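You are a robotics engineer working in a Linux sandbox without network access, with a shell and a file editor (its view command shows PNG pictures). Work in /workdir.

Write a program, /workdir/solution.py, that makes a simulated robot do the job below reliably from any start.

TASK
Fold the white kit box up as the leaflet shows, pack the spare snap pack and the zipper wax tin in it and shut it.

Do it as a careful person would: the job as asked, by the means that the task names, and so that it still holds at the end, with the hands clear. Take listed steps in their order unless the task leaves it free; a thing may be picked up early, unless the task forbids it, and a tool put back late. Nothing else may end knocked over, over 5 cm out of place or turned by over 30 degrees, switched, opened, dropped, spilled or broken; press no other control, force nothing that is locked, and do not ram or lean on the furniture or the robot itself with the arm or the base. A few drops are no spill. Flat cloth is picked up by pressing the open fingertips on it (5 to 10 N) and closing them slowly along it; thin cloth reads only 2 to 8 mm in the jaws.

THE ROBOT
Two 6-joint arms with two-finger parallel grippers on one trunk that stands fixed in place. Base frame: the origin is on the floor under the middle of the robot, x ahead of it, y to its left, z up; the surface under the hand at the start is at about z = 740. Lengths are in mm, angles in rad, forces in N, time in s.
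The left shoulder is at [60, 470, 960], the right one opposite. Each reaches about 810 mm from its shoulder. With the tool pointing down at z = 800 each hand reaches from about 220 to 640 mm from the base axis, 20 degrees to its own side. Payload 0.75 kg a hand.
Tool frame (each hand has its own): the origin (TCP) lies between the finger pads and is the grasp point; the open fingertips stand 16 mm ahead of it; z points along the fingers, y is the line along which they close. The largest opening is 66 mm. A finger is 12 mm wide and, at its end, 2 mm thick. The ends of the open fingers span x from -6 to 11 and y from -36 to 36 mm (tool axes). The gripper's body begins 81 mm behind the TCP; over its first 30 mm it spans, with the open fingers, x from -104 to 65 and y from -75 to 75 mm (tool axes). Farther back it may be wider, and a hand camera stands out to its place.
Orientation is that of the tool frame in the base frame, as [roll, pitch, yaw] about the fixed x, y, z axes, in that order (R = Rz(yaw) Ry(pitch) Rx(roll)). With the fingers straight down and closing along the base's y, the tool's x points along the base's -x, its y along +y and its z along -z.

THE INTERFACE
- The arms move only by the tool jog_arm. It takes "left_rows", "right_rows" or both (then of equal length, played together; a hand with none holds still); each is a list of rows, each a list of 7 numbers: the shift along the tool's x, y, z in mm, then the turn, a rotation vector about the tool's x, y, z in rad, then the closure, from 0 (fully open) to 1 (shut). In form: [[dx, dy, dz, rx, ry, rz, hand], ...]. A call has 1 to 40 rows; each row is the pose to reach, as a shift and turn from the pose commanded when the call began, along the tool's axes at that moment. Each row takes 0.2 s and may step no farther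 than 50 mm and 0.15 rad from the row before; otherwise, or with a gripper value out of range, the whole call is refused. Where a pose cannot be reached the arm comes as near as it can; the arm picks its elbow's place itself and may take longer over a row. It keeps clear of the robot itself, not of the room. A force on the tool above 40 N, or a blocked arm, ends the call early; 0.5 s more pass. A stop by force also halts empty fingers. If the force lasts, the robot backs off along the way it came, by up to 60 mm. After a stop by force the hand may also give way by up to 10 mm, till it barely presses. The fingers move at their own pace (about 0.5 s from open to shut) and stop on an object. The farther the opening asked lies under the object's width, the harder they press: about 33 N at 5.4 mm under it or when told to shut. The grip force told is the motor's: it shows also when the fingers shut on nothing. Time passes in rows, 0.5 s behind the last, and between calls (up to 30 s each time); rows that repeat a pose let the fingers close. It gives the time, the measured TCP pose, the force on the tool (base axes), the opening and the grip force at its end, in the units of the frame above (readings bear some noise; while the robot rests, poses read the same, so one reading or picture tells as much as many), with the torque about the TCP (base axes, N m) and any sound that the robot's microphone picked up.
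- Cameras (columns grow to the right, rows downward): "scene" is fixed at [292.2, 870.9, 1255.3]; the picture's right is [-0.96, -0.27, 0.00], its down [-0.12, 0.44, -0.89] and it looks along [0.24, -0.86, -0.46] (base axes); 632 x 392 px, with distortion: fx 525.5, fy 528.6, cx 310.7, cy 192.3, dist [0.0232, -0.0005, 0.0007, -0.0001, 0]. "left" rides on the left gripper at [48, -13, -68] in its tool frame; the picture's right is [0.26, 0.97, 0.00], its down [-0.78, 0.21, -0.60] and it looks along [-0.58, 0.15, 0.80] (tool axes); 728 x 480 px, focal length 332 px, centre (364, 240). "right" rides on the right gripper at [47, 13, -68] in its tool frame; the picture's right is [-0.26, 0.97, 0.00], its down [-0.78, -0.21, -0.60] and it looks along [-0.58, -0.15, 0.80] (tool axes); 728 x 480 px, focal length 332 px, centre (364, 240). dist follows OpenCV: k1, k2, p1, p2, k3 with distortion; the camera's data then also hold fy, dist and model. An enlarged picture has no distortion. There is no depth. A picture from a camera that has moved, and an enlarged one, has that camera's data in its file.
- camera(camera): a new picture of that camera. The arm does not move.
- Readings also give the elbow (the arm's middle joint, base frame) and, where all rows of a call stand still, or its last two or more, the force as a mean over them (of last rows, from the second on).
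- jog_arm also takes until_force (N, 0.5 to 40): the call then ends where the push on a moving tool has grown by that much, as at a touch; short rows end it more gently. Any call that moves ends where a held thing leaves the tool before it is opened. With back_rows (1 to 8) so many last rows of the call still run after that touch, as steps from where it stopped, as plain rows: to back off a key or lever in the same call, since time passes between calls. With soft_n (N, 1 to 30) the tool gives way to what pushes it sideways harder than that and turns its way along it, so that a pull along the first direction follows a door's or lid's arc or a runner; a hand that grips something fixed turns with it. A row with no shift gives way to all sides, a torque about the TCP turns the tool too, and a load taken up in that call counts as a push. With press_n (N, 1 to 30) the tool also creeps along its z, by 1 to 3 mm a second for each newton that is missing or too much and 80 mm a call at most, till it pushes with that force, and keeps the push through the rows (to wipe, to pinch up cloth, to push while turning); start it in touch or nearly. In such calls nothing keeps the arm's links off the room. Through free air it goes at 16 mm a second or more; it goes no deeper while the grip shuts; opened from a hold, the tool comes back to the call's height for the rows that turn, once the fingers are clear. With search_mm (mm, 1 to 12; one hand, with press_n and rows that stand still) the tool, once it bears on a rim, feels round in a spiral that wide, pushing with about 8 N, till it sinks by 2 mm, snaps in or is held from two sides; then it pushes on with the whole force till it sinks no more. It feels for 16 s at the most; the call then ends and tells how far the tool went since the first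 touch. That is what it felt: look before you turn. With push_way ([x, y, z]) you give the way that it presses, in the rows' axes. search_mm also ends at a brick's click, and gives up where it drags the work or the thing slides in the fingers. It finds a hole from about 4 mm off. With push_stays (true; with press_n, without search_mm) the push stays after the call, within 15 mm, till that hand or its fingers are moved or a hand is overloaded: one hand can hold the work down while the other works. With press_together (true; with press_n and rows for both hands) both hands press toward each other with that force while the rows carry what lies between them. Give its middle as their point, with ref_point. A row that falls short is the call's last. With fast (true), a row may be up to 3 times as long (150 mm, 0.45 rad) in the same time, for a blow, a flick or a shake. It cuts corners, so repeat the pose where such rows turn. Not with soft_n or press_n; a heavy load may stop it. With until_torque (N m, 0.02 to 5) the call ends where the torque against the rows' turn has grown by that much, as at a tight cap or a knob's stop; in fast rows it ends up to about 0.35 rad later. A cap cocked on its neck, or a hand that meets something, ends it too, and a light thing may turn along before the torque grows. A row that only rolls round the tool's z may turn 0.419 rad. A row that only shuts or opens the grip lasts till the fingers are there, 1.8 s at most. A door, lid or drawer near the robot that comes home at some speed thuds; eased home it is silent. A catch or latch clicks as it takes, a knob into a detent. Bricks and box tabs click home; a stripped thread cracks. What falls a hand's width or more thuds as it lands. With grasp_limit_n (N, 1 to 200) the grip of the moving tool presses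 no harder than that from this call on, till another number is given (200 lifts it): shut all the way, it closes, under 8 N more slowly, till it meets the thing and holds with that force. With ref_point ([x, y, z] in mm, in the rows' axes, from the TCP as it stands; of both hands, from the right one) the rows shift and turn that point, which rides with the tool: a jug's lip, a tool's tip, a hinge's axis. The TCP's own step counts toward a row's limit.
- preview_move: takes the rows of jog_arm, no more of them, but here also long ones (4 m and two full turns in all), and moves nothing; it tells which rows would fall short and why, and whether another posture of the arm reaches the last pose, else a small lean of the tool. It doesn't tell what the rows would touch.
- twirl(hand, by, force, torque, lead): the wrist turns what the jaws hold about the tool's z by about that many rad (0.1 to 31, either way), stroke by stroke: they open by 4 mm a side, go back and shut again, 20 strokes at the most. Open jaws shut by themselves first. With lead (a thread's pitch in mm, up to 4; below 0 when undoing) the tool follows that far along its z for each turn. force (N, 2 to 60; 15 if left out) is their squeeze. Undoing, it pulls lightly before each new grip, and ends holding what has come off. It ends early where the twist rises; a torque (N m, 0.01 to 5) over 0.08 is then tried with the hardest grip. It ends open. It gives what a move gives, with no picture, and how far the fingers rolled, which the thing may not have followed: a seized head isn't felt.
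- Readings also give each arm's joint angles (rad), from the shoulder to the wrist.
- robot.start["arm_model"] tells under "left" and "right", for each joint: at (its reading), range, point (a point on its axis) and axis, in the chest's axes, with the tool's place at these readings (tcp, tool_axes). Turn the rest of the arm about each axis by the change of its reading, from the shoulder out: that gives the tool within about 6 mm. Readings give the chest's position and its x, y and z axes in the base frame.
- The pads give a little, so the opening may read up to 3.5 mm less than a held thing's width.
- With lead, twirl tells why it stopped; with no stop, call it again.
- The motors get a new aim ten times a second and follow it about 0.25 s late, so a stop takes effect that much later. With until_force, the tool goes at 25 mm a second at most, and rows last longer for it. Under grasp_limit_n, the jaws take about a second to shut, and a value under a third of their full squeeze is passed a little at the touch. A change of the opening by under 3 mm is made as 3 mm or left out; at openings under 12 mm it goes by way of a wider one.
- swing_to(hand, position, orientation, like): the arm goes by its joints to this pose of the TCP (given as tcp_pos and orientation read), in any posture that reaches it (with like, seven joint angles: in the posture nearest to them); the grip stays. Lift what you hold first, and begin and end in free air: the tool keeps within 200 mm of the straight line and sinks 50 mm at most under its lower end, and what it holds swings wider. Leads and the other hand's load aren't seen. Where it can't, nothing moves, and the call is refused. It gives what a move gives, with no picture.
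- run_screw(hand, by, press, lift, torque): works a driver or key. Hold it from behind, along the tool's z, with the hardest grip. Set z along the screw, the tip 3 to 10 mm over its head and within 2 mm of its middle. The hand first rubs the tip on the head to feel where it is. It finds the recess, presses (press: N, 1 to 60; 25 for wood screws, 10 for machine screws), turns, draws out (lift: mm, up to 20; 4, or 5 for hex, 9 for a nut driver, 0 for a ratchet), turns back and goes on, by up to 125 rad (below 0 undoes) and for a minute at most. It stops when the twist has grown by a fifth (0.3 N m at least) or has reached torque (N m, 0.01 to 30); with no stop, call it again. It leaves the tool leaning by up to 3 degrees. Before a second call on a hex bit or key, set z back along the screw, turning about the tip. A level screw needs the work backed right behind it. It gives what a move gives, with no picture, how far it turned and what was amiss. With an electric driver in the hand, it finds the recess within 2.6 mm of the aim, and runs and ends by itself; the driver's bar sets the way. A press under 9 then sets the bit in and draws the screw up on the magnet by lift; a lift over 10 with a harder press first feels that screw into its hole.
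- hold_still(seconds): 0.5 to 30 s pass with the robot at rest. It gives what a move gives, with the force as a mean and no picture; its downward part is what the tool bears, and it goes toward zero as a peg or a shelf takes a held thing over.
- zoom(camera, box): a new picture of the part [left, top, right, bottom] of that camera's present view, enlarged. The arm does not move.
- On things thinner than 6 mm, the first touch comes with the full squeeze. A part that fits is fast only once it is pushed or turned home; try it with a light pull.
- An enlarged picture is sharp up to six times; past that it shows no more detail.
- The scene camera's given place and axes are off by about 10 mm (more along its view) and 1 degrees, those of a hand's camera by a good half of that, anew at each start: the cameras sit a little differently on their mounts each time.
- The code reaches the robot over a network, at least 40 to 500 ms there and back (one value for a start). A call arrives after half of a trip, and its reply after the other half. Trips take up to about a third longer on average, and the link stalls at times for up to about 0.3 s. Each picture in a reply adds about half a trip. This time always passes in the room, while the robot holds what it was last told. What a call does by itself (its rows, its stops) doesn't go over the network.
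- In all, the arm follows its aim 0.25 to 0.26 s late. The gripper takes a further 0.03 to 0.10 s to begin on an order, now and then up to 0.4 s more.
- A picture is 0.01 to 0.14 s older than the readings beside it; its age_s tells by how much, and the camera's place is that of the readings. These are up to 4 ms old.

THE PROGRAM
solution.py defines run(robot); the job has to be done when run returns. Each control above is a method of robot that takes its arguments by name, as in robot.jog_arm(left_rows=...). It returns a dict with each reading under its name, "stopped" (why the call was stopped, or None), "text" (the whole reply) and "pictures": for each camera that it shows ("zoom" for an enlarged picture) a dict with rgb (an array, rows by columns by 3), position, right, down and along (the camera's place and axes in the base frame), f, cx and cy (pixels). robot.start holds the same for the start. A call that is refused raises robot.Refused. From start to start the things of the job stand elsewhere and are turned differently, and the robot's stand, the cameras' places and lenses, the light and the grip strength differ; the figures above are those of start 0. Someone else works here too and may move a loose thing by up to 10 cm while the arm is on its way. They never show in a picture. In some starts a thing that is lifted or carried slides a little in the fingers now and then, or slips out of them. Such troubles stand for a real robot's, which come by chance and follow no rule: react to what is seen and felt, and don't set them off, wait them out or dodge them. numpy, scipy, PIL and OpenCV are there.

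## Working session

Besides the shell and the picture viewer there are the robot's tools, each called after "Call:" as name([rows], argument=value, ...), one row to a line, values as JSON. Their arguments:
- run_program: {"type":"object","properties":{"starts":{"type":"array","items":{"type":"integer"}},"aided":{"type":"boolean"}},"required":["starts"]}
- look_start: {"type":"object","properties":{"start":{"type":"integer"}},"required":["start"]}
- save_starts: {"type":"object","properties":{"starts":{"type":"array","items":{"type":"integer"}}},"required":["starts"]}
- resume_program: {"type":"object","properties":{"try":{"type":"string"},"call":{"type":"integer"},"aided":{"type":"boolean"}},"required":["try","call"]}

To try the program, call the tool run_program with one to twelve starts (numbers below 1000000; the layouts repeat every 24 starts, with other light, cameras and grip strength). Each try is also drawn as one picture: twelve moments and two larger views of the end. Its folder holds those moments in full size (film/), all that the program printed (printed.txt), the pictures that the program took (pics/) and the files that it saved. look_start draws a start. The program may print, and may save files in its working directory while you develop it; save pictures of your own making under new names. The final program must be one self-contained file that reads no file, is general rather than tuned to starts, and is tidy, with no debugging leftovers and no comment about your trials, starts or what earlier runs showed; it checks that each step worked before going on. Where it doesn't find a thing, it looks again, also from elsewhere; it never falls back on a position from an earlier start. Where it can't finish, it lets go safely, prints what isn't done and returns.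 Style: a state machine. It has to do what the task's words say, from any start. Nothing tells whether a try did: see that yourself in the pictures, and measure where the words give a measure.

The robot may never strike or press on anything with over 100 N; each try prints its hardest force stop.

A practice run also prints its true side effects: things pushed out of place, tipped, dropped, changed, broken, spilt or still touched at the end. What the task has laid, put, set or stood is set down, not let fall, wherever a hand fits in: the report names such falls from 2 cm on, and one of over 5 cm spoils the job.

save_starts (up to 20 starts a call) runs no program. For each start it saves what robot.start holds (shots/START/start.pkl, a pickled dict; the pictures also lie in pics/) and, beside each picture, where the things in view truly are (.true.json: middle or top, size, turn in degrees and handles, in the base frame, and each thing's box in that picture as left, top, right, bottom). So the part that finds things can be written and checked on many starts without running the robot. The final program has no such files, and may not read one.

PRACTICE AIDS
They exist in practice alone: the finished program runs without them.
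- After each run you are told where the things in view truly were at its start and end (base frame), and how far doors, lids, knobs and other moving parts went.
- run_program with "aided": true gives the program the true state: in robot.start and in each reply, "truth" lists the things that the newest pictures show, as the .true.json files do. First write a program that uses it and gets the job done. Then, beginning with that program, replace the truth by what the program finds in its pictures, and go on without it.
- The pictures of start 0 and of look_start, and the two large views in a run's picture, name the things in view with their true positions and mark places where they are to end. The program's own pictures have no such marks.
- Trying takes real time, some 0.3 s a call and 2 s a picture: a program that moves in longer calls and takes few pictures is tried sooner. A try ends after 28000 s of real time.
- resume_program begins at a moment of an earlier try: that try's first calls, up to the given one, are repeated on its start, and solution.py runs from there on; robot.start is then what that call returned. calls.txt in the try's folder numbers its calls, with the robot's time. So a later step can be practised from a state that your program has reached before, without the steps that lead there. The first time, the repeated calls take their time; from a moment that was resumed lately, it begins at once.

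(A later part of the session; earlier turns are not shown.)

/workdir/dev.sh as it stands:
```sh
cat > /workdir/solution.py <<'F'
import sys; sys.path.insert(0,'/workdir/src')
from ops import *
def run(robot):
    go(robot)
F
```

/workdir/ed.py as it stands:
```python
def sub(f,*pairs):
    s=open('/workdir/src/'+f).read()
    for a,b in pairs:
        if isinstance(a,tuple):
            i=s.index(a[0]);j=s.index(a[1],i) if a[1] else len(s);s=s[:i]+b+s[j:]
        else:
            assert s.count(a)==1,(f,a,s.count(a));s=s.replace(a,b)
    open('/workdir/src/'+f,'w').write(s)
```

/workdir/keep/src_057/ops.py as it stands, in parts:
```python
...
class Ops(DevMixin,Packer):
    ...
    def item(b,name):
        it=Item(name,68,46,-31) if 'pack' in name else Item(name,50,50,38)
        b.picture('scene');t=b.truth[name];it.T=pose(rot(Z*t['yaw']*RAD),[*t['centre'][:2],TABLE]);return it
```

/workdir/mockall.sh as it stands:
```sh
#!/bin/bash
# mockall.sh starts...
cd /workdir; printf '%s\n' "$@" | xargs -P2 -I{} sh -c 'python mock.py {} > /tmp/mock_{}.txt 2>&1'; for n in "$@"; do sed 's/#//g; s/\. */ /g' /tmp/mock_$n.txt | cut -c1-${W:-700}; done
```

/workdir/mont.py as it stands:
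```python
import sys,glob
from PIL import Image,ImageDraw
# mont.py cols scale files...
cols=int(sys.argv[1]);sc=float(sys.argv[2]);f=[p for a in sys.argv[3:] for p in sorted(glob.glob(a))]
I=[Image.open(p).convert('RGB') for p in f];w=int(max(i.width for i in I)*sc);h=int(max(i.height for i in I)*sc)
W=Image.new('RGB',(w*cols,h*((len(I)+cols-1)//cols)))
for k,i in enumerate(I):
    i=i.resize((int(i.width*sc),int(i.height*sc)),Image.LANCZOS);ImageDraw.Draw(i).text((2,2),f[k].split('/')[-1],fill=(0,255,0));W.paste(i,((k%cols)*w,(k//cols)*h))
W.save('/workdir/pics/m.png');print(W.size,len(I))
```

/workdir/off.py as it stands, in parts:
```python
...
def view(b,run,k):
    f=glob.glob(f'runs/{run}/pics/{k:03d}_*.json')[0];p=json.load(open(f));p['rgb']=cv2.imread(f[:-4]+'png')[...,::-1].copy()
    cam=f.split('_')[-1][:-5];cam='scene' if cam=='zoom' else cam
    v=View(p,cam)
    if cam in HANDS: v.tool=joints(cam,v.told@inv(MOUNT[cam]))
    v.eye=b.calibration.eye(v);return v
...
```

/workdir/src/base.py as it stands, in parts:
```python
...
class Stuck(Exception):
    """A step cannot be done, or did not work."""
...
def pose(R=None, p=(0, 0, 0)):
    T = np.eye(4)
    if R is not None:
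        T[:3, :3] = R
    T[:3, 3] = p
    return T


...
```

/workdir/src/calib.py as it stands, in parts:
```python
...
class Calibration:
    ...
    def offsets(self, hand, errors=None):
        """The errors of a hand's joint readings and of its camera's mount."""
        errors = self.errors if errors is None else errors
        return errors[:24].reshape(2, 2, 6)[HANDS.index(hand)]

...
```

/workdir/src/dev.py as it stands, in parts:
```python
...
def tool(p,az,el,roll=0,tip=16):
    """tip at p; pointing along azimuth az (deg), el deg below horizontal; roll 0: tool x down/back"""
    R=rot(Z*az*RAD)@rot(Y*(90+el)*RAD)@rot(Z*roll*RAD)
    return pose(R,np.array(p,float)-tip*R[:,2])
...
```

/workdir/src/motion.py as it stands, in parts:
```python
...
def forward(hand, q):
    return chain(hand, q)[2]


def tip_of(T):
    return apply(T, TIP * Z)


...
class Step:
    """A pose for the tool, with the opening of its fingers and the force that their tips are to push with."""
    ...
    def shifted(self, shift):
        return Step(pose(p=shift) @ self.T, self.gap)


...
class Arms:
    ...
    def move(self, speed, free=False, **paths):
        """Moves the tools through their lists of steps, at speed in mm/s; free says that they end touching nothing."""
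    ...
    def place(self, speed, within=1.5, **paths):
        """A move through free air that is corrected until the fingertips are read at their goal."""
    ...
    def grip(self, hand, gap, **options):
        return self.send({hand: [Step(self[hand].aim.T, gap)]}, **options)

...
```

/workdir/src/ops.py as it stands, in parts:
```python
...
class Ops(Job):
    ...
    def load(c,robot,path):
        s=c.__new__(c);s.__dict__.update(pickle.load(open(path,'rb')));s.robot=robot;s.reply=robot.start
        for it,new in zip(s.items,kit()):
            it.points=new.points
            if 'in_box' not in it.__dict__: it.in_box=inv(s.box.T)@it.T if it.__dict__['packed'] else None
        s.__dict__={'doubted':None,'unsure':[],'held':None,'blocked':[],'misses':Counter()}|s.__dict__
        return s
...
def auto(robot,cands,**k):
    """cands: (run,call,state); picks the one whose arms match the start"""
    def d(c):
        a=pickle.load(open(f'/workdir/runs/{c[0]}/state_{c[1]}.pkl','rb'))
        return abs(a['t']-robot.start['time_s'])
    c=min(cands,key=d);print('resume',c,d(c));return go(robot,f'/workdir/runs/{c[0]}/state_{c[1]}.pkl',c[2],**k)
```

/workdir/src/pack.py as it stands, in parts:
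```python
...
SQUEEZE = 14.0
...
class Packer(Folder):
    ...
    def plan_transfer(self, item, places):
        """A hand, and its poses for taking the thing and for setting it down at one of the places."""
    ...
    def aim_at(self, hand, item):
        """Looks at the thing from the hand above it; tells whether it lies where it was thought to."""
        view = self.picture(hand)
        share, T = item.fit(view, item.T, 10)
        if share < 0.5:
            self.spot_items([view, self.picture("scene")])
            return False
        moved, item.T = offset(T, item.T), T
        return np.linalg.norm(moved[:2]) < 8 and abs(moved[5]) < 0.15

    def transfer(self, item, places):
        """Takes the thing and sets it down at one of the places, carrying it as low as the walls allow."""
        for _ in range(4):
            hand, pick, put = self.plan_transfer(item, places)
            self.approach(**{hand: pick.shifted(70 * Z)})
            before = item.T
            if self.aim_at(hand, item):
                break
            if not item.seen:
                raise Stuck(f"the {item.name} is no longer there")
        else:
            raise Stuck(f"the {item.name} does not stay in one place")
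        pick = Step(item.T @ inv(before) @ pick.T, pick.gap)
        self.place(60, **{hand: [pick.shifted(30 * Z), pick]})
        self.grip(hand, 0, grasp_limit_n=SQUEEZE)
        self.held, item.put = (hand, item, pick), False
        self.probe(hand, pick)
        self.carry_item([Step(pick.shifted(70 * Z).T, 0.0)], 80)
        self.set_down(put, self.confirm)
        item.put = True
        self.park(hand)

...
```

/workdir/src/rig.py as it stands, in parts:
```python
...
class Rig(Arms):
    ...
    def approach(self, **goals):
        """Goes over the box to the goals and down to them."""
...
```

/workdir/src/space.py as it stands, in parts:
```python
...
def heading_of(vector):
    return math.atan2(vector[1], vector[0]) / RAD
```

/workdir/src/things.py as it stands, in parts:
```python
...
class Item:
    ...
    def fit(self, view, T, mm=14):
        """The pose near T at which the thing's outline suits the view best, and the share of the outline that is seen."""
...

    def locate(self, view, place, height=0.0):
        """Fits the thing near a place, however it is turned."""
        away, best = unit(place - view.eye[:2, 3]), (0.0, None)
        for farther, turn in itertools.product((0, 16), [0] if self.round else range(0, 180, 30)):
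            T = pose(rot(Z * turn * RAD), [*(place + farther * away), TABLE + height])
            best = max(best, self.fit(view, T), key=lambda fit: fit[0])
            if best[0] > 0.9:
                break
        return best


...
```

```bash
cd /workdir && cp src/pack.py keep/pack_before_closein.py && python - <<'E'
from ed import sub
sub('pack.py',(('    def transfer(self, item, places):','        self.grip(hand, 0, grasp_limit_n=SQUEEZE)'),'''    def close_in(self, hand, item, pick):
        """Comes down round the thing, looking at it on the way; gives the pose for taking it, or None if it lies elsewhere."""
        grasp = inv(item.T) @ pick.T
        self.approach(**{hand: pick.shifted(70 * Z)})
        for height in (28, 0):
            if not self.aim_at(hand, item):
                return None
            pick = Step(item.T @ grasp, pick.gap)
            self.move(50, True, **{hand: [pick.shifted(height * Z)]})
        if self[hand].tip[2] > tip_of(pick.T)[2] + 8 or not self.place(40, **{hand: [pick]}):
            raise Stuck(f"a finger came down on the {item.name}")
        return pick

    def transfer(self, item, places):
        """Takes the thing and sets it down at one of the places, carrying it as low as the walls allow."""
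        for _ in range(4):
            hand, pick, put = self.plan_transfer(item, places)
            if pick := self.close_in(hand, item, pick):
                break
            if not item.seen:
                raise Stuck(f"the {item.name} is no longer there")
        else:
            raise Stuck(f"the {item.name} does not stay in one place")
'''))
E
sed -n '/def close_in/,/def holds_item/p' src/pack.py; for r in 089_start720001 089_start720004 089_start720006 089_start720009; do grep "state pack" runs/$r/log.txt | head -1; done
```

```text
    def close_in(self, hand, item, pick):
        """Comes down round the thing, looking at it on the way; gives the pose for taking it, or None if it lies elsewhere."""
        grasp = inv(item.T) @ pick.T
        self.approach(**{hand: pick.shifted(70 * Z)})
        for height in (28, 0):
            if not self.aim_at(hand, item):
                return None
            pick = Step(item.T @ grasp, pick.gap)
            self.move(50, True, **{hand: [pick.shifted(height * Z)]})
        if self[hand].tip[2] > tip_of(pick.T)[2] + 8 or not self.place(40, **{hand: [pick]}):
            raise Stuck(f"a finger came down on the {item.name}")
        return pick

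    def transfer(self, item, places):
        """Takes the thing and sets it down at one of the places, carrying it as low as the walls allow."""
        for _ in range(4):
            hand, pick, put = self.plan_transfer(item, places)
            if pick := self.close_in(hand, item, pick):
                break
            if not item.seen:
                raise Stuck(f"the {item.name} is no longer there")
        else:
            raise Stuck(f"the {item.name} does not stay in one place")
        self.grip(hand, 0, grasp_limit_n=SQUEEZE)
        self.held, item.put = (hand, item, pick), False
        self.probe(hand, pick)
        self.carry_item([Step(pick.shifted(70 * Z).T, 0.0)], 80)
        self.set_down(put, self.confirm)
        item.put = True
        self.park(hand)

    def holds_item(self):
#== state pack call 478
#== state pack call 487
#== state pack call 475
#== state pack call 479
```

```bash
cd /workdir; for i in $(seq 1 56); do pgrep -f mockall.sh >/dev/null || break; sleep 10; done; grep -o "WARN[^]]*\]\|END.*\|While[^.]*" /tmp/mockall_out.txt | sort | uniq -c; ls -la --time-style=full-iso /tmp/mock_*.txt | awk '{print $7,$9}' | sort | tail -4
```

```text
13:53:59.569457908 /tmp/mock_21.txt
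13:53:59.593457907 /tmp/mock_22.txt
13:53:59.713457901 /tmp/mock_14.txt
13:54:34.701456330 /tmp/mock_23.txt
```

```bash
cd /workdir && for n in $(seq 0 23); do echo -n "$n: "; grep -o "WARN[^]]*\]\|END.*\|While[^.]*" /tmp/mock_$n.txt | tr '\n' ';' | cut -c1-200; echo; done; cat > solution.py <<'F'
import sys; sys.path.insert(0,'/workdir/src')
from ops import *
def run(robot):
    auto(robot,[('089_start720001',478,'pack'),('089_start720004',487,'pack'),('089_start720006',475,'pack'),('089_start720009',479,'pack')],stop='lower')
F
```

```text
0: END done 0 ok 347 calls 791 s; cpu 26;

1: WARN call 64 {'hands': 1.9} ['sides', 'bend', 'turn_up', 'work', 'move'];END done 1 ok 365 calls 821 s; cpu 90;

2: END done 2 ok 366 calls 824 s; cpu 36;

3: END done 3 ok 358 calls 826 s; cpu 41;

4: END done 4 ok 372 calls 862 s; cpu 35;

5: END done 5 ok 372 calls 831 s; cpu 50;

6: WARN call 264 {'hands': 1.8} ['wings', 'bend', 'turn_up', 'work', 'move'];END done 6 ok 372 calls 844 s; cpu 43;

7: END done 7 ok 361 calls 823 s; cpu 53;

8: WARN call 328 {'right back': 1} ['fetch', 'fetch', 'approach', 'travel', 'move'];END done 8 ok 372 calls 840 s; cpu 45;

9: END done 9 ok 353 calls 819 s; cpu 50;

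10: WARN call 324 {'right back': 15} ['fetch', 'fetch', 'approach', 'travel', 'move'];END done 10 ok 368 calls 827 s; cpu 23;

11: END done 11 ok 351 calls 804 s; cpu 38;

12: WARN call 140 {'right stand': 1} ['ears', 'fold_ear', 'approach', 'place', 'move'];END done 12 ok 369 calls 825 s; cpu 54;

13: END done 13 ok 360 calls 821 s; cpu 34;

14: 
15: END done 15 ok 352 calls 819 s; cpu 29;

16: END done 16 ok 361 calls 822 s; cpu 39;

17: END done 17 ok 351 calls 810 s; cpu 27;

18: WARN call 326 {'right back': 23} ['fetch', 'fetch', 'approach', 'travel', 'move'];END done 18 ok 370 calls 843 s; cpu 26;

19: END done 19 ok 370 calls 833 s; cpu 40;

20: END done 20 ok 351 calls 785 s; cpu 30;

21: WARN call 317 {'right back': 1} ['fetch', 'fetch', 'approach', 'travel', 'move'];END done 21 ok 361 calls 816 s; cpu 38;

22: END done 22 ok 363 calls 829 s; cpu 38;

23: END done 23 ok 362 calls 835 s; cpu 34;
```

Call:
resume_program(try="089_start720001", call=478, aided=true)

```text
start 720001: the program ran to its end; ended at 1215 s after 68 calls; force stops 1, the hardest at 40 N; side effects: none; picture: runs/091_start720001/film.png
truly, at the start (base frame, mm): white kit box middle [422.0, -42.0, 741.0], turned -14.0 degrees; spare snap pack middle [433.0, -338.0, 749.0], turned -40.0 degrees; white kit box inside top [422.0, -40.0, 743.0], turned -14.0 degrees; zipper wax tin middle [318.0, -262.0, 749.0], turned 31.0 degrees; white kit box left side middle [311.0, -14.0, 741.0], turned to 0.0 degrees (shut 90.0, open 0.0); white kit box left back ear middle [333.0, 76.0, 741.0], turned to 0.0 degrees (shut 90.0, open 0.0); white kit box back wall middle [444.0, 50.0, 741.0], turned to -0.0 degrees (shut 90.0, open 0.0); white kit box left front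 ear middle [288.0, -104.0, 741.0], turned to -0.0 degrees (shut 90.0, open 0.0); white kit box inner wall middle [384.0, -193.0, 741.0], turned to -0.0 degrees (shut 90.0, open 0.0); white kit box front wall middle [399.0, -133.0, 741.0], turned to -0.0 degrees (shut 90.0, open 0.0); white kit box left lid wing middle [368.0, 164.0, 741.0], turned to 0.0 degrees (shut 90.0, open 0.0); white kit box lid middle [466.0, 136.0, 741.0], turned to 0.0 degrees (shut 90.0, open 0.0); white kit box wall top middle [391.0, -163.0, 741.0], turned to -0.0 degrees (shut 90.0, open 0.0); white kit box right side middle [532.0, -69.0, 741.0], turned to 0.0 degrees (shut 90.0, open 0.0); white kit box right back ear middle [555.0, 20.0, 741.0], turned to 0.0 degrees (shut 90.0, open 0.0); white kit box right front ear middle [510.0, -159.0, 741.0], turned to -0.0 degrees (shut 90.0, open 0.0)
truly, at the end (base frame, mm): white kit box middle [387.0, -71.0, 741.0], turned 20.0 degrees; spare snap pack middle [405.0, -60.0, 761.0], turned 19.0 degrees; white kit box inside top [386.0, -69.0, 743.0], turned 20.0 degrees; zipper wax tin middle [351.0, -80.0, 752.0], turned 50.0 degrees; white kit box lid flap middle [319.0, 117.0, 877.0], turned to 62.7 degrees (shut 90.0, open 0.0); white kit box right lid wing middle [412.0, 94.0, 833.0], turned to 97.2 degrees (shut 90.0, open 0.0); white kit box lid middle [333.0, 77.0, 815.0], turned to -0.1 degrees (shut 90.0, open 0.0); white kit box wall top middle [408.0, -131.0, 797.0], turned to 89.8 degrees (shut 90.0, open 0.0); white kit box left front ear middle [354.0, -150.0, 769.0], turned to 89.6 degrees (shut 90.0, open 0.0); white kit box left lid wing middle [262.0, 40.0, 833.0], turned to 96.0 degrees (shut 90.0, open 0.0); white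 kit box left side middle [305.0, -100.0, 769.0], turned to 90.3 degrees (shut 90.0, open 0.0); white kit box front wall middle [409.0, -134.0, 769.0], turned to 89.5 degrees (shut 90.0, open 0.0); white kit box inner wall middle [407.0, -127.0, 769.0], turned to 89.5 degrees (shut 90.0, open 0.0); white kit box right front ear middle [462.0, -111.0, 769.0], turned to 89.6 degrees (shut 90.0, open 0.0); white kit box left back ear middle [312.0, -32.0, 769.0], turned to 92.9 degrees (shut 90.0, open 0.0); white kit box back wall middle [357.0, 12.0, 759.0], turned to 39.3 degrees (shut 90.0, open 0.0)
truly, parts that move: white kit box left side turns from 90 (shut) to 0 (open) degrees: 0 at the start, 0 to 154.9 on the way, 90.3 at the end; white kit box left back ear turns from 90 (shut) to 0 (open) degrees: 0 at the start, -58.7 to 159.8 on the way, 92.9 at the end; white kit box back wall turns from 90 (shut) to 0 (open) degrees: -0 at the start, -2.1 to 89.2 on the way, 39.3 at the end; white kit box left front ear turns from 90 (shut) to 0 (open) degrees: -0 at the start, -58.7 to 156.1 on the way, 89.6 at the end; white kit box inner wall turns from 90 (shut) to 0 (open) degrees: -0 at the start, -0 to 101.7 on the way, 89.5 at the end; white kit box front wall turns from 90 (shut) to 0 (open) degrees: -0 at the start, -0.3 to 90.4 on the way, 89.5 at the end; white kit box left lid wing turns from 90 (shut) to 0 (open) degrees: 0 at the start, 0 to 165.4 on the way, 96 at the end; white kit box lid turns from 90 (shut) to 0 (open) degrees: 0 at the start, -0.2 to 10 on the way, -0.1 at the end
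```

```bash
cd /workdir && cut -c1-200 runs/091_start720001/log.txt; ls runs/091_start720001/pics | grep right.png
```

```text
resume ('089_start720001', 478, 'pack') 2.1000000000001364
#== state pack call 478
#-- taking the zipper wax tin 1 call 478
    confirm 176 0.29 [-0.3 -6.7 -0.5]
While packing the snap pack and the tin: the box seems to have been moved.
#-- getting on with packing the snap pack and the tin 1 call 481
look #489 t=1118 front=90 top=90 inner=90 back=39 flap=63 w-=96 w+=97 est:  fit 0.74 moved [-0.  -1.8 -0.1] tilt 0 true-est [-4.6 -6.7 -0.5]
    items [ -6. -14.] [-10.  -7.]
#== state pack call 489
#-- taking the zipper wax tin 2 call 489
    aim True [-0.5 -1.5  0. ]
    aim True [-0.2  1.3  0. ]
    probe gap 48.6 F [1.8 2.7 0.5] err [-2.1 -2.4 -2.1]
  ~ 502 zipper wax tin [319.0, -272.0, 749.0] -> [323.0, -270.0, 821.0] tilt 0
  ~ 503 zipper wax tin [323.0, -270.0, 821.0] -> [349.0, -83.0, 822.0] tilt 1
  ~ 504 zipper wax tin [349.0, -83.0, 822.0] -> [350.0, -83.0, 760.0] tilt 1
    probe gap 48.6 F [-4.7 -5.6  3.2] err [-0.3  1.5 -1.3]
#shifted zipper wax tin [355. -75.]
look #513 t=1158 front=90 top=90 inner=90 back=39 flap=63 w-=96 w+=97 est:  fit 0.74 moved [0.1 1.6 0.2] tilt 0 true-est [-4.7 -8.3 -0.6]
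    items [ -8. -15.] [-6. -9.]
#== state pack call 513
#-- taking the spare snap pack 1 call 513
    aim True [ 1.8 -7.2  0.1]
  ~ 519 spare snap pack [433.0, -338.0, 749.0] -> [481.0, -314.0, 749.0] tilt 0
    items [-17.  -0.] None
    aim False [55.5 16.3 -4. ]
    aim True [ 0.7 -1.2 -0.6]
    aim True [-0.1  0.7 -0. ]
    probe gap 45.0 F [5.  1.8 0.9] err [-1.3 -0.6 -0.7]
  ~ 534 spare snap pack [480.0, -315.0, 749.0] -> [481.0, -313.0, 818.0] tilt 1
  ~ 535 spare snap pack [481.0, -313.0, 818.0] -> [402.0, -61.0, 820.0] tilt 1
  ~ 536 spare snap pack [402.0, -61.0, 820.0] -> [405.0, -64.0, 765.0] tilt 9
  ~ 538 spare snap pack [405.0, -61.0, 763.0] -> [405.0, -60.0, 761.0] tilt 16
    probe gap 45.0 F [ 2.1 -0.1 10.5] err [0.8 0.3 4.7]
#shifted spare snap pack [420. -49.]
look #546 t=1213 front=90 top=90 inner=90 back=39 flap=63 w-=96 w+=97 est:  fit 0.72 moved [0.1 0.2 0.3] tilt 0 true-est [-4.8 -8.5 -0.9]
    items [-8.  4.] [-5. -9.]
#== state pack call 546
END done
532_right.png
544_right.png
549_right.png
551_right.png
568_right.png
573_right.png
575_right.png
582_right.png
584_right.png
601_right.png
```

```bash
cd /workdir && python mont.py 3 0.7 runs/091_start720001/pics/{573,575,582,584}_right.png runs/091_start720001/pics/576_scene.png runs/091_start720001/pics/599_zoom.png; sed -n '/^51[89] /,/^540 /p' runs/091_start720001/trace.txt | sed 's/front=.*|//' | cut -c1-200
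```

```text
(1527, 672) 6
518 1170 picture [387.0, -71.0, 742.0] 20.0 tilt 0  l [327.5 223.3 971.4] g66 F[ 0.  0. -0.] r [ 438.7 -320.   814.5] g66 F[ 6.  4. -3.]
519 1172 send [387.0, -71.0, 742.0] 20.0 tilt 0  l [327.5 223.3 971.4] g66 F[-1.  0. -0.] r [ 440.1 -330.2  773. ] g66 F[1. 1. 4.]
520 1172 picture [387.0, -71.0, 742.0] 20.0 tilt 0  l [327.5 223.3 971.4] g66 F[-1.  0. -0.] r [ 440.1 -330.2  773. ] g66 F[1. 1. 4.]
521 1172 picture [387.0, -71.0, 742.0] 20.0 tilt 0  l [327.5 223.3 971.4] g66 F[-1.  0. -0.] r [ 440.1 -330.2  773. ] g66 F[1. 1. 4.]
522 1176 send [387.0, -71.0, 742.0] 20.0 tilt 0  l [327.5 223.3 971.3] g66 F[-1.  0. -1.] r [ 441.5 -329.4  924.7] g66 F[ 0. -0. -5.]
523 1178 send [387.0, -71.0, 742.0] 20.0 tilt 0  l [327.5 223.3 971.3] g66 F[-1.  0. -1.] r [ 494.9 -312.9  923.5] g66 F[-7. -2. -2.]
524 1180 send [387.0, -71.0, 742.0] 20.0 tilt 0  l [327.5 223.3 971.2] g66 F[-1. -0. -0.] r [ 495.4 -314.3  814.3] g66 F[0. 1. 3.]
525 1181 send [387.0, -71.0, 742.0] 20.0 tilt 0  l [327.5 223.3 971.2] g66 F[-0. -0.  0.] r [ 494.9 -311.2  812.9] g66 F[-1. -0.  2.]
526 1182 send [387.0, -71.0, 742.0] 20.0 tilt 0  l [327.5 223.3 971.2] g66 F[-0.  1.  0.] r [ 495.5 -311.8  812.8] g66 F[ 5.  2. -4.]
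527 1182 picture [387.0, -71.0, 742.0] 20.0 tilt 0  l [327.5 223.3 971.2] g66 F[-0.  1.  0.] r [ 495.5 -311.8  812.8] g66 F[ 5.  2. -4.]
528 1185 send [387.0, -71.0, 742.0] 20.0 tilt 0  l [327.5 223.3 971.2] g66 F[0. 0. 0.] r [ 498.  -313.5  773.1] g66 F[1. 1. 2.]
529 1185 picture [387.0, -71.0, 742.0] 20.0 tilt 0  l [327.5 223.3 971.2] g66 F[0. 0. 0.] r [ 498.  -313.5  773.1] g66 F[1. 1. 2.]
530 1187 send [387.0, -71.0, 742.0] 20.0 tilt 0  l [327.5 223.3 971.1] g66 F[ 0. -1. -1.] r [ 494.  -313.3  743.5] g66 F[-1. -1.  2.]
531 1188 send [387.0, -71.0, 742.0] 20.0 tilt 0  l [327.5 223.3 971.1] g66 F[0. 0. 1.] r [ 500.6 -310.7  746. ] g66 F[-6. -3.  2.]
532 1189 send [387.0, -71.0, 742.0] 20.0 tilt 0  l [327.5 223.3 971.1] g66 F[-1. -0. -0.] r [ 496.  -313.2  743.7] g66 F[ 6.  2. -4.]
533 1191 send [387.0, -71.0, 742.0] 20.0 tilt 0  l [327.5 223.3 971.1] g66 F[-0.  1.  1.] r [ 495.3 -313.1  743.9] g45 F[5. 2. 1.]
534 1193 send [387.0, -71.0, 742.0] 20.0 tilt 0  l [327.5 223.2 971.1] g66 F[-0. -0.  0.] r [ 496.3 -311.3  813.1] g45 F[-1.  1. -5.]
535 1198 send [387.0, -71.0, 742.0] 20.0 tilt 0  l [327.5 223.2 971. ] g66 F[ 0. -1. -0.] r [415.2 -49.6 815.3] g45 F[-6. -8. -0.]
536 1200 send [387.0, -71.0, 741.0] 20.0 tilt 0  l [327.5 223.2 971. ] g66 F[ 1.  0. -0.] r [418.4 -52.1 757.6] g45 F[2. 1. 5.]
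537 1201 send [387.0, -71.0, 741.0] 20.0 tilt 0  l [327.5 223.2 971. ] g66 F[ 0. -0. -0.] r [418.5 -50.  755.5] g45 F[-4. -6.  4.]
538 1202 send [387.0, -71.0, 741.0] 20.0 tilt 0  l [327.5 223.2 971. ] g66 F[-0.  1.  1.] r [418.2 -49.5 752. ] g45 F[ 2. -0. 10.]
539 1203 send [387.0, -71.0, 741.0] 20.0 tilt 0  l [327.5 223.2 971. ] g66 F[0. 0. 0.] r [413.6 -51.  743. ] g55 F[ 2. -0.  5.]
540 1205 send [387.0, -71.0, 741.0] 20.0 tilt 0  l [327.5 223.2 971. ] g66 F[0. 0. 0.] r [414.  -48.9 813. ] g55 F[ 0.  0. -4.]
```

View /workdir/pics/m.png

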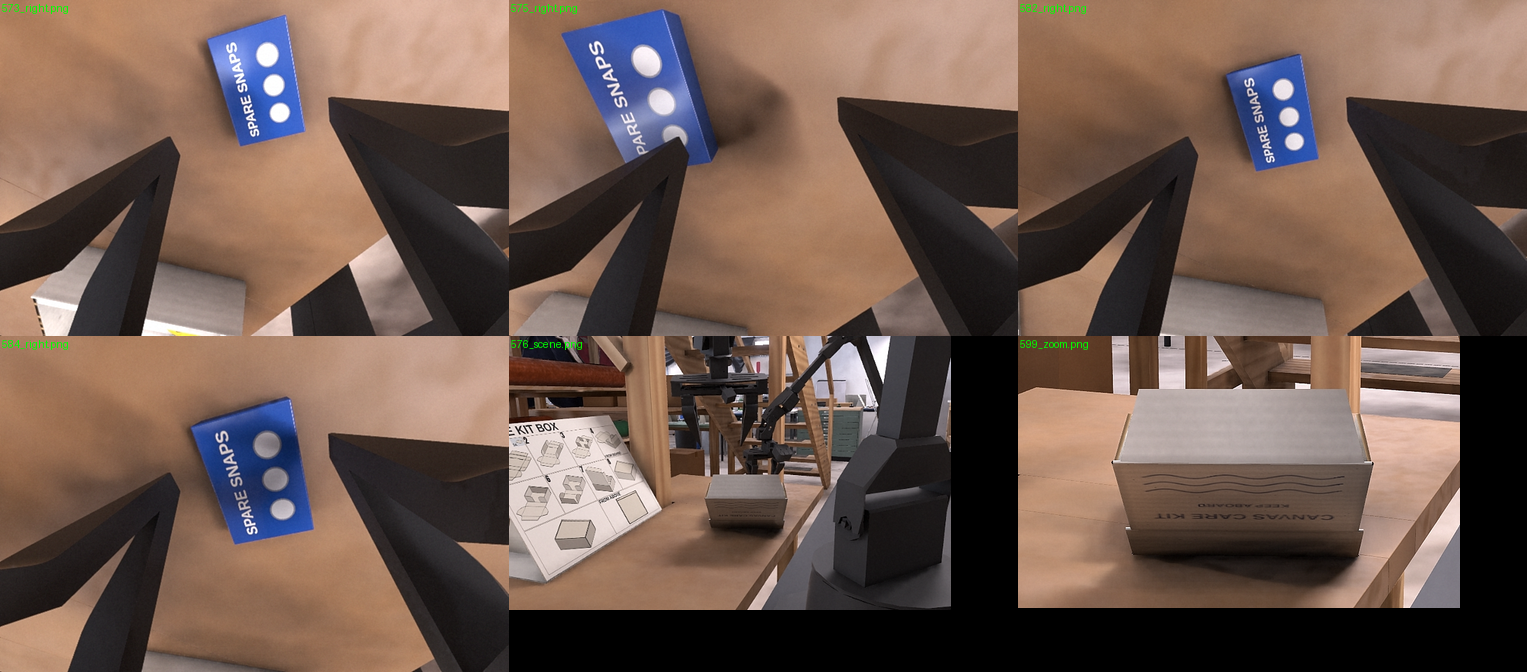

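```bash
cd /workdir && cat off.py | head -30; sed -n '/^class Calibration/,$p' src/calib.py; sed -n '/^class View/,/^def /p' src/sight.py | head -70
```

```text
"""offline looks: pictures of an unaided run, with the calibration of a logged run on the same start"""
from plan import *
class R: start={}
def view(b,run,k):
    f=glob.glob(f'runs/{run}/pics/{k:03d}_*.json')[0];p=json.load(open(f));p['rgb']=cv2.imread(f[:-4]+'png')[...,::-1].copy()
    cam=f.split('_')[-1][:-5];cam='scene' if cam=='zoom' else cam
    v=View(p,cam)
    if cam in HANDS: v.tool=joints(cam,v.told@inv(MOUNT[cam]))
    v.eye=b.calibration.eye(v);return v
def overlay(views,box,name='pics/m.png',scale=.6):
    out=[]
    for v in views:
        im=v.rgb[...,::-1].copy()
        for n,T in box.frames().items():
            P=v.project(apply(T,lift(SIDES[n][0])));cv2.polylines(im,[P.round().astype('i4')],True,(0,0,255),1)
        out.append(cv2.resize(im,None,fx=scale*480/im.shape[0],fy=scale*480/im.shape[0],interpolation=cv2.INTER_AREA))
    return np.hstack(out)
def stack(rows):
    w=max(r.shape[1] for r in rows);cv2.imwrite('pics/m.png',np.vstack([np.pad(r,((0,0),(0,w-r.shape[1]),(0,0))) for r in rows]))
class Calibration:
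    """Finds the joints' offsets and the cameras' true places from views of the flat blank and of the fingers."""

    def __init__(self, scene):
        self.scene = scene.told
        self.doubt = np.concatenate([JOINT_DOUBT, MOUNT_DOUBT] * 2 + [SCENE_DOUBT])
        self.errors = np.zeros(30)
        self.fits, self.fingers = [], {}

    def offsets(self, hand, errors=None):
        """The errors of a hand's joint readings and of its camera's mount."""
        errors = self.errors if errors is None else errors
        return errors[:24].reshape(2, 2, 6)[HANDS.index(hand)]

    def eye(self, view, errors=None):
        errors = self.errors if errors is None else errors
        if view.camera == "scene":
            return nudged(self.scene, errors[24:30]) @ inv(self.scene) @ view.told
        joint, mount = self.offsets(view.camera, errors)
        return forward(view.camera, view.tool + joint) @ nudged(MOUNT[view.camera], mount)

    def solve(self, box):
        """Uses the fits, which all show the blank lying near the given place, and gives its true place."""
        views = [fit.views[0] for fit in self.fits]
        weights = [whitener(fit.information, spread(view.eye[:3, 3] - fit.box.T[:3, 3], 0.8, 0.003)
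                            * (0.02 if view.camera == "scene" else 1)) for fit, view in zip(self.fits, views)]
        fingers = [(hand, T, whitener(information, spread(np.zeros(3), 0.5, 0.02)))
                   for hand, (T, information) in self.fingers.items()]
        guess = np.r_[box.T[:2, 3], box.yaw]

        def misfit(x):
            errors, T = x[:30] * self.doubt, Box.at(*(guess + x[30:] * PLACE_DOUBT)).T
            parts = [x]
            for fit, view, W in zip(self.fits, views, weights):
                parts.append(W @ offset(view.eye @ inv(self.eye(view, errors)) @ T, fit.box.T))
            for hand, seen, W in fingers:
                parts.append(W @ offset(MOUNT[hand] @ inv(nudged(MOUNT[hand], self.offsets(hand, errors)[1])), seen))
            return np.concatenate(parts)
        x = least_squares(misfit, np.r_[self.errors / self.doubt, np.zeros(3)], method="lm").x
        result = least_squares(misfit, x, loss="soft_l1", f_scale=2, max_nfev=6)
        self.errors = result.x[:30] * self.doubt
        self.misfits = np.linalg.norm(result.fun[33:].reshape(-1, 6), axis=1)
        return Box.at(*(guess + result.x[30:] * PLACE_DOUBT))
class View:
    """A picture without distortion. told is its camera's pose as the robot gave it, eye the best one known."""

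    def __init__(self, picture, camera, tool=None):
        self.camera, self.tool = camera, tool
        self.focus = np.array([picture["f"], picture.get("fy", picture["f"])], float)
        self.centre = np.array([picture["cx"], picture["cy"]], float)
        self.rgb = np.asarray(picture["rgb"])
        if picture.get("dist") is not None:
            lens = np.array([[self.focus[0], 0, self.centre[0]], [0, self.focus[1], self.centre[1]], [0, 0, 1]])
            self.rgb = cv2.undistort(self.rgb, lens, np.array(picture["dist"], float))
        R = Rotation.from_matrix(np.column_stack([picture["right"], picture["down"], picture["along"]])).as_matrix()
        self.eye = self.told = pose(R, picture["position"])
        self.size = np.array(self.rgb.shape[1::-1])
        self.smooth = cv2.GaussianBlur(self.rgb.astype("f4"), (0, 0), 0.8)
        self.white = np.percentile(self.smooth[..., 2], 92)
        dark = (self.smooth.max(-1) < 0.33 * self.white).astype("u1")
        self.hidden = cv2.dilate(cv2.morphologyEx(dark, cv2.MORPH_OPEN, np.ones((9, 9))), np.ones((9, 9)))
        red, _, blue = self.smooth.transpose(2, 0, 1)
        self.pallor = (blue - 0.6 * red * np.median((blue / (red + 1))[blue >= self.white])) / (0.4 * self.white)
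        self.shade = np.where(self.hidden, np.nan, self.pallor)

    def project(self, points):
        q = apply(inv(self.eye), points)
        return np.where(q[..., 2:] > 20, self.centre + self.focus * q[..., :2] / np.maximum(q[..., 2:], 20), -1e4)

    def holds(self, pixels, margin=3):
        return ((pixels > margin) & (pixels < self.size - 1 - margin)).all(-1)

    def colours(self, points):
        """The colours seen at a grid of points, and which of them lie in the picture."""
        pixels = self.project(points).astype("f4")
        return cv2.remap(self.smooth, pixels[..., 0], pixels[..., 1], cv2.INTER_LINEAR), self.holds(pixels)


def grid(xs, ys, z):
```

```bash
cd /workdir && cat > t63.py <<'E'
from off import *
class R0: start={}
b=Ops.load(R0,'runs/091_start720001/state_513.pkl');it=b.items[0]
for k,g in ((573,(440,-330,-40)),(582,(498,-313,-44)),(584,(498,-313,-44))):
    v=view(b,'091_start720001',k)
    print(k,'q',v.tool.round(2).tolist(),'eye',v.eye[:3,3],'tool pitch',math.degrees(math.asin(-forward('right',v.tool+b['right'].offset)[2,2])))
    for dz in (-8,-4,0,4,8):
        s,T=it.fit(v,pose(rot(Z*g[2]*RAD),[g[0],g[1],TABLE+dz]),10);print('  ',dz,round(s,2),T[:3,3],round(heading_of(T[:3,0]),1))
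print(b['right'].offset*1000,b['left'].offset*1000, b.calibration.offsets('right')[1])
E
python t63.py; grep -h "misfits\|true-est" runs/089_start720001/log.txt | sed 's/.*fit /fit /' | head -24 | cut -c1-120
```

```text
573 q [0.45, 0.35, 1.93, -0.23, 0.85, -1.88] eye [ 452.3 -350.8  907.5] tool pitch 79.95171586489775
   -8 0.5 [ 439.6 -330.1  732. ] -39.2
   -4 0.5 [ 442.4 -331.9  736. ] -39.3
   0 1.0 [ 442.4 -331.3  740. ] -39.3
   4 0.79 [ 442.2 -330.8  744. ] -39.2
   8 0.51 [ 442.2 -330.3  748. ] -39.2
582 q [0.41, 0.51, 1.66, -0.22, 0.97, -1.88] eye [ 507.4 -342.6  905.9] tool pitch 79.81296616662922
   -8 0.29 [ 503.2 -317.8  732. ] -43.6
   -4 0.43 [ 496.7 -314.8  736. ] -43.9
   0 1.0 [ 489. -307.  740.] -43.8
   4 0.68 [ 490.7 -308.3  744. ] -43.9
   8 0.5 [ 492.3 -309.5  748. ] -43.9
584 q [0.4, 0.59, 1.68, -0.23, 0.87, -1.84] eye [ 508.6 -345.8  865.3] tool pitch 79.888662910636
   -8 0.29 [ 502.8 -316.6  732. ] -43.2
   -4 0.53 [ 497.4 -313.8  736. ] -41.8
   0 1.0 [ 488.8 -306.9  740. ] -43.7
   4 0.43 [ 491.7 -309.1  744. ] -43.9
   8 0.41 [ 493.9 -310.7  748. ] -44.0
[ 11.2   2.3  -6.   13.8 -47.9  29.5] [-13.8  -4.    9.3  76.8  -2.7 -40.5] [-2.6  1.1 -3.1 -0.  -0.   0. ]
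misfits [0.1 2.3 1.2 2.3 1.9 1.5 1.7 2.  1.2 1.1 1.3] room 0.8 265 335
fit 0.97 moved [1.  0.3 0.1] tilt 0 true-est [-4.8 -9.5 -0.7]
fit 0.08 moved [0. 0. 0.] tilt 0 true-est [ 23.4 -71.8  27.7]
fit 0.92 moved [ 1.2 -0.6  0.2] tilt 0 true-est [-7.2 -6.6 -0.5]
fit 0.84 moved [ 10.9 -39.7   6.8] tilt 0 true-est [-4.1 -7.9 -0.3]
fit 0.88 moved [ 4.1 -8.5  1. ] tilt 0 true-est [-5.1 -8.3 -0.4]
fit 0.87 moved [-0.4 -1.1 -0.1] tilt 0 true-est [-3.6 -6.9 -0.7]
fit 0.85 moved [-0.7  3.6  0.1] tilt 0 true-est [-2.9 -6.4 -0.7]
fit 0.85 moved [ 1.2  0.5 -0.9] tilt 0 true-est [-3.1 -7.  -0.8]
fit 0.87 moved [-0.7 -0.8 -0.1] tilt 0 true-est [-3.4 -7.2 -0.8]
fit 0.86 moved [ 2.6 -4.4  1.3] tilt 0 true-est [-5.  -6.8 -1.1]
fit 0.92 moved [-1.2  1.1 -0.1] tilt 0 true-est [-3.8 -6.  -1. ]
fit 0.88 moved [ 0.3 -1.4 -0.2] tilt 0 true-est [-4.5 -5.7 -0.5]
fit 0.90 moved [-0.7  3.8 -0.1] tilt 0 true-est [-3.9 -6.5 -0.5]
fit 0.91 moved [0.5 4.6 0.1] tilt 0 true-est [-3.4 -6.1 -0.6]
fit 0.91 moved [-0.3  0.   0. ] tilt 0 true-est [-3.1 -6.1 -0.6]
fit 0.85 moved [-2.3 -1.2 -0.3] tilt 0 true-est [-4.4 -7.4 -0.4]
fit 0.86 moved [-2.   2.6 -0. ] tilt 0 true-est [-2.4 -8.  -1.4]
fit 0.89 moved [ 2.7 -4.6  0.9] tilt 0 true-est [-4.1 -8.4 -0.3]
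fit 0.86 moved [ 1.3  1.  -0.2] tilt 0 true-est [-5.  -8.9 -1.5]
fit 0.84 moved [ 1.2 -4.5  0.2] tilt 0 true-est [-5.2 -9.3 -0.7]
fit 0.75 moved [ 2.5 -9.8 -0.1] tilt 0 true-est [-4.7 -8.5 -0.6]
fit 0.76 moved [-0.2 -0.5 -0. ] tilt 0 true-est [-4.5 -7.9 -0.6]
fit 0.72 moved [ 0.3  0.3 -0. ] tilt 0 true-est [-4.8 -8.2 -0.6]
```

```bash
cd /workdir && python - <<'E'
from ed import sub
sub('things.py',('''    def locate(self, view, place, height=0.0):''','''    def fit_well(self, view, T):
        """The same, tried again from beside T while only part of the outline is met."""
        best = self.fit(view, T, 10)
        for shift in (X, -X, Y, -Y):
            if best[0] < 0.85 and (other := self.fit(view, T @ pose(p=11 * shift), 10))[0] > best[0] + 0.1:
                best = other
        return best

    def locate(self, view, place, height=0.0):'''))
sub('pack.py',('share, T = item.fit(view, item.T, 10)','share, T = item.fit_well(view, item.T)'))
E
grep -n "locate(" src/*.py
cat > t63.py <<'E'
from off import *
class R0: start={}
b=Ops.load(R0,'runs/091_start720001/state_513.pkl');it=b.items[0]
rng=np.random.default_rng(0)
for k,g in ((573,(442.4,-331.3,-39.3)),(582,(489,-307,-44)),(584,(489,-307,-44))):
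    v=view(b,'091_start720001',k);o=[]
    for i in range(16):
        d=rng.normal(size=3)*[7,7,3];T0=pose(rot(Z*(g[2]+d[2])*RAD),[g[0]+d[0],g[1]+d[1],TABLE])
        o.append([np.hypot(*d[:2])]+[x for s,T in (it.fit(v,T0,10),it.fit_well(v,T0)) for x in (s,np.linalg.norm(T[:2,3]-g[:2]))])
    print(k,' | '.join('%.0f: %.2f %.0f %.2f %.0f'%tuple(r) for r in o if r[2]>1.5 or r[4]>1.5))
E
python t63.py; cat /tmp/mock_14.txt | grep -o "WARN[^]]*\]\|END.*\|While[^.]*"
```

```text
src/rig.py:115:            fits += [item.locate(view, place) for view in views for place in item.blobs(view, self.room)]
src/things.py:72:    def locate(self, view, place, height=0.0):
573 11: 0.34 11 1.00 0 | 10: 0.47 15 1.00 0 | 16: 0.17 20 0.48 16 | 14: 0.60 15 1.00 0
582 16: 0.29 22 1.00 0 | 9: 0.52 4 1.00 0 | 9: 0.47 16 1.00 0 | 14: 0.29 22 1.00 0 | 15: 0.21 18 0.48 16 | 10: 0.47 16 1.00 0 | 14: 0.51 7 1.00 0 | 10: 0.55 3 1.00 0
584 10: 0.43 13 1.00 0 | 16: 0.07 14 0.48 13 | 10: 0.49 16 1.00 0 | 10: 0.57 4 1.00 0 | 10: 0.47 16 1.00 0 | 12: 0.32 22 1.00 0 | 19: 0.46 20 1.00 0
WARN call 366 {'hands': 4.7} ['flap', 'bend', 'turn_up', 'work', 'move']
WARN call 432 {'left back': 1} ['transfer', 'close_in', 'approach', 'travel', 'move']
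END done 14 ok 493 calls 1099 s; cpu 431
```

```bash
cd /workdir && python - <<'E'
from ed import sub
sub('things.py',('def locate(self, view, place, height=0.0):','def locate(self, view, place):'),('TABLE + height])','TABLE])'))
E
sh dev.sh; python mock.py 3 | tail -1 | cut -c1-200
```

```text
#slide [308.  50.] -90 #s-> [308.  52.] -92 #carry [308.  20.] -90 #c-> [308.  20.] -90 #carry [312.  20.] -8 #c-> [312.  20.] -8 #carry [436.   0.] 90 #c-> [436.   0.] 90 #carry [378. -50.] 20 #c-> [
```

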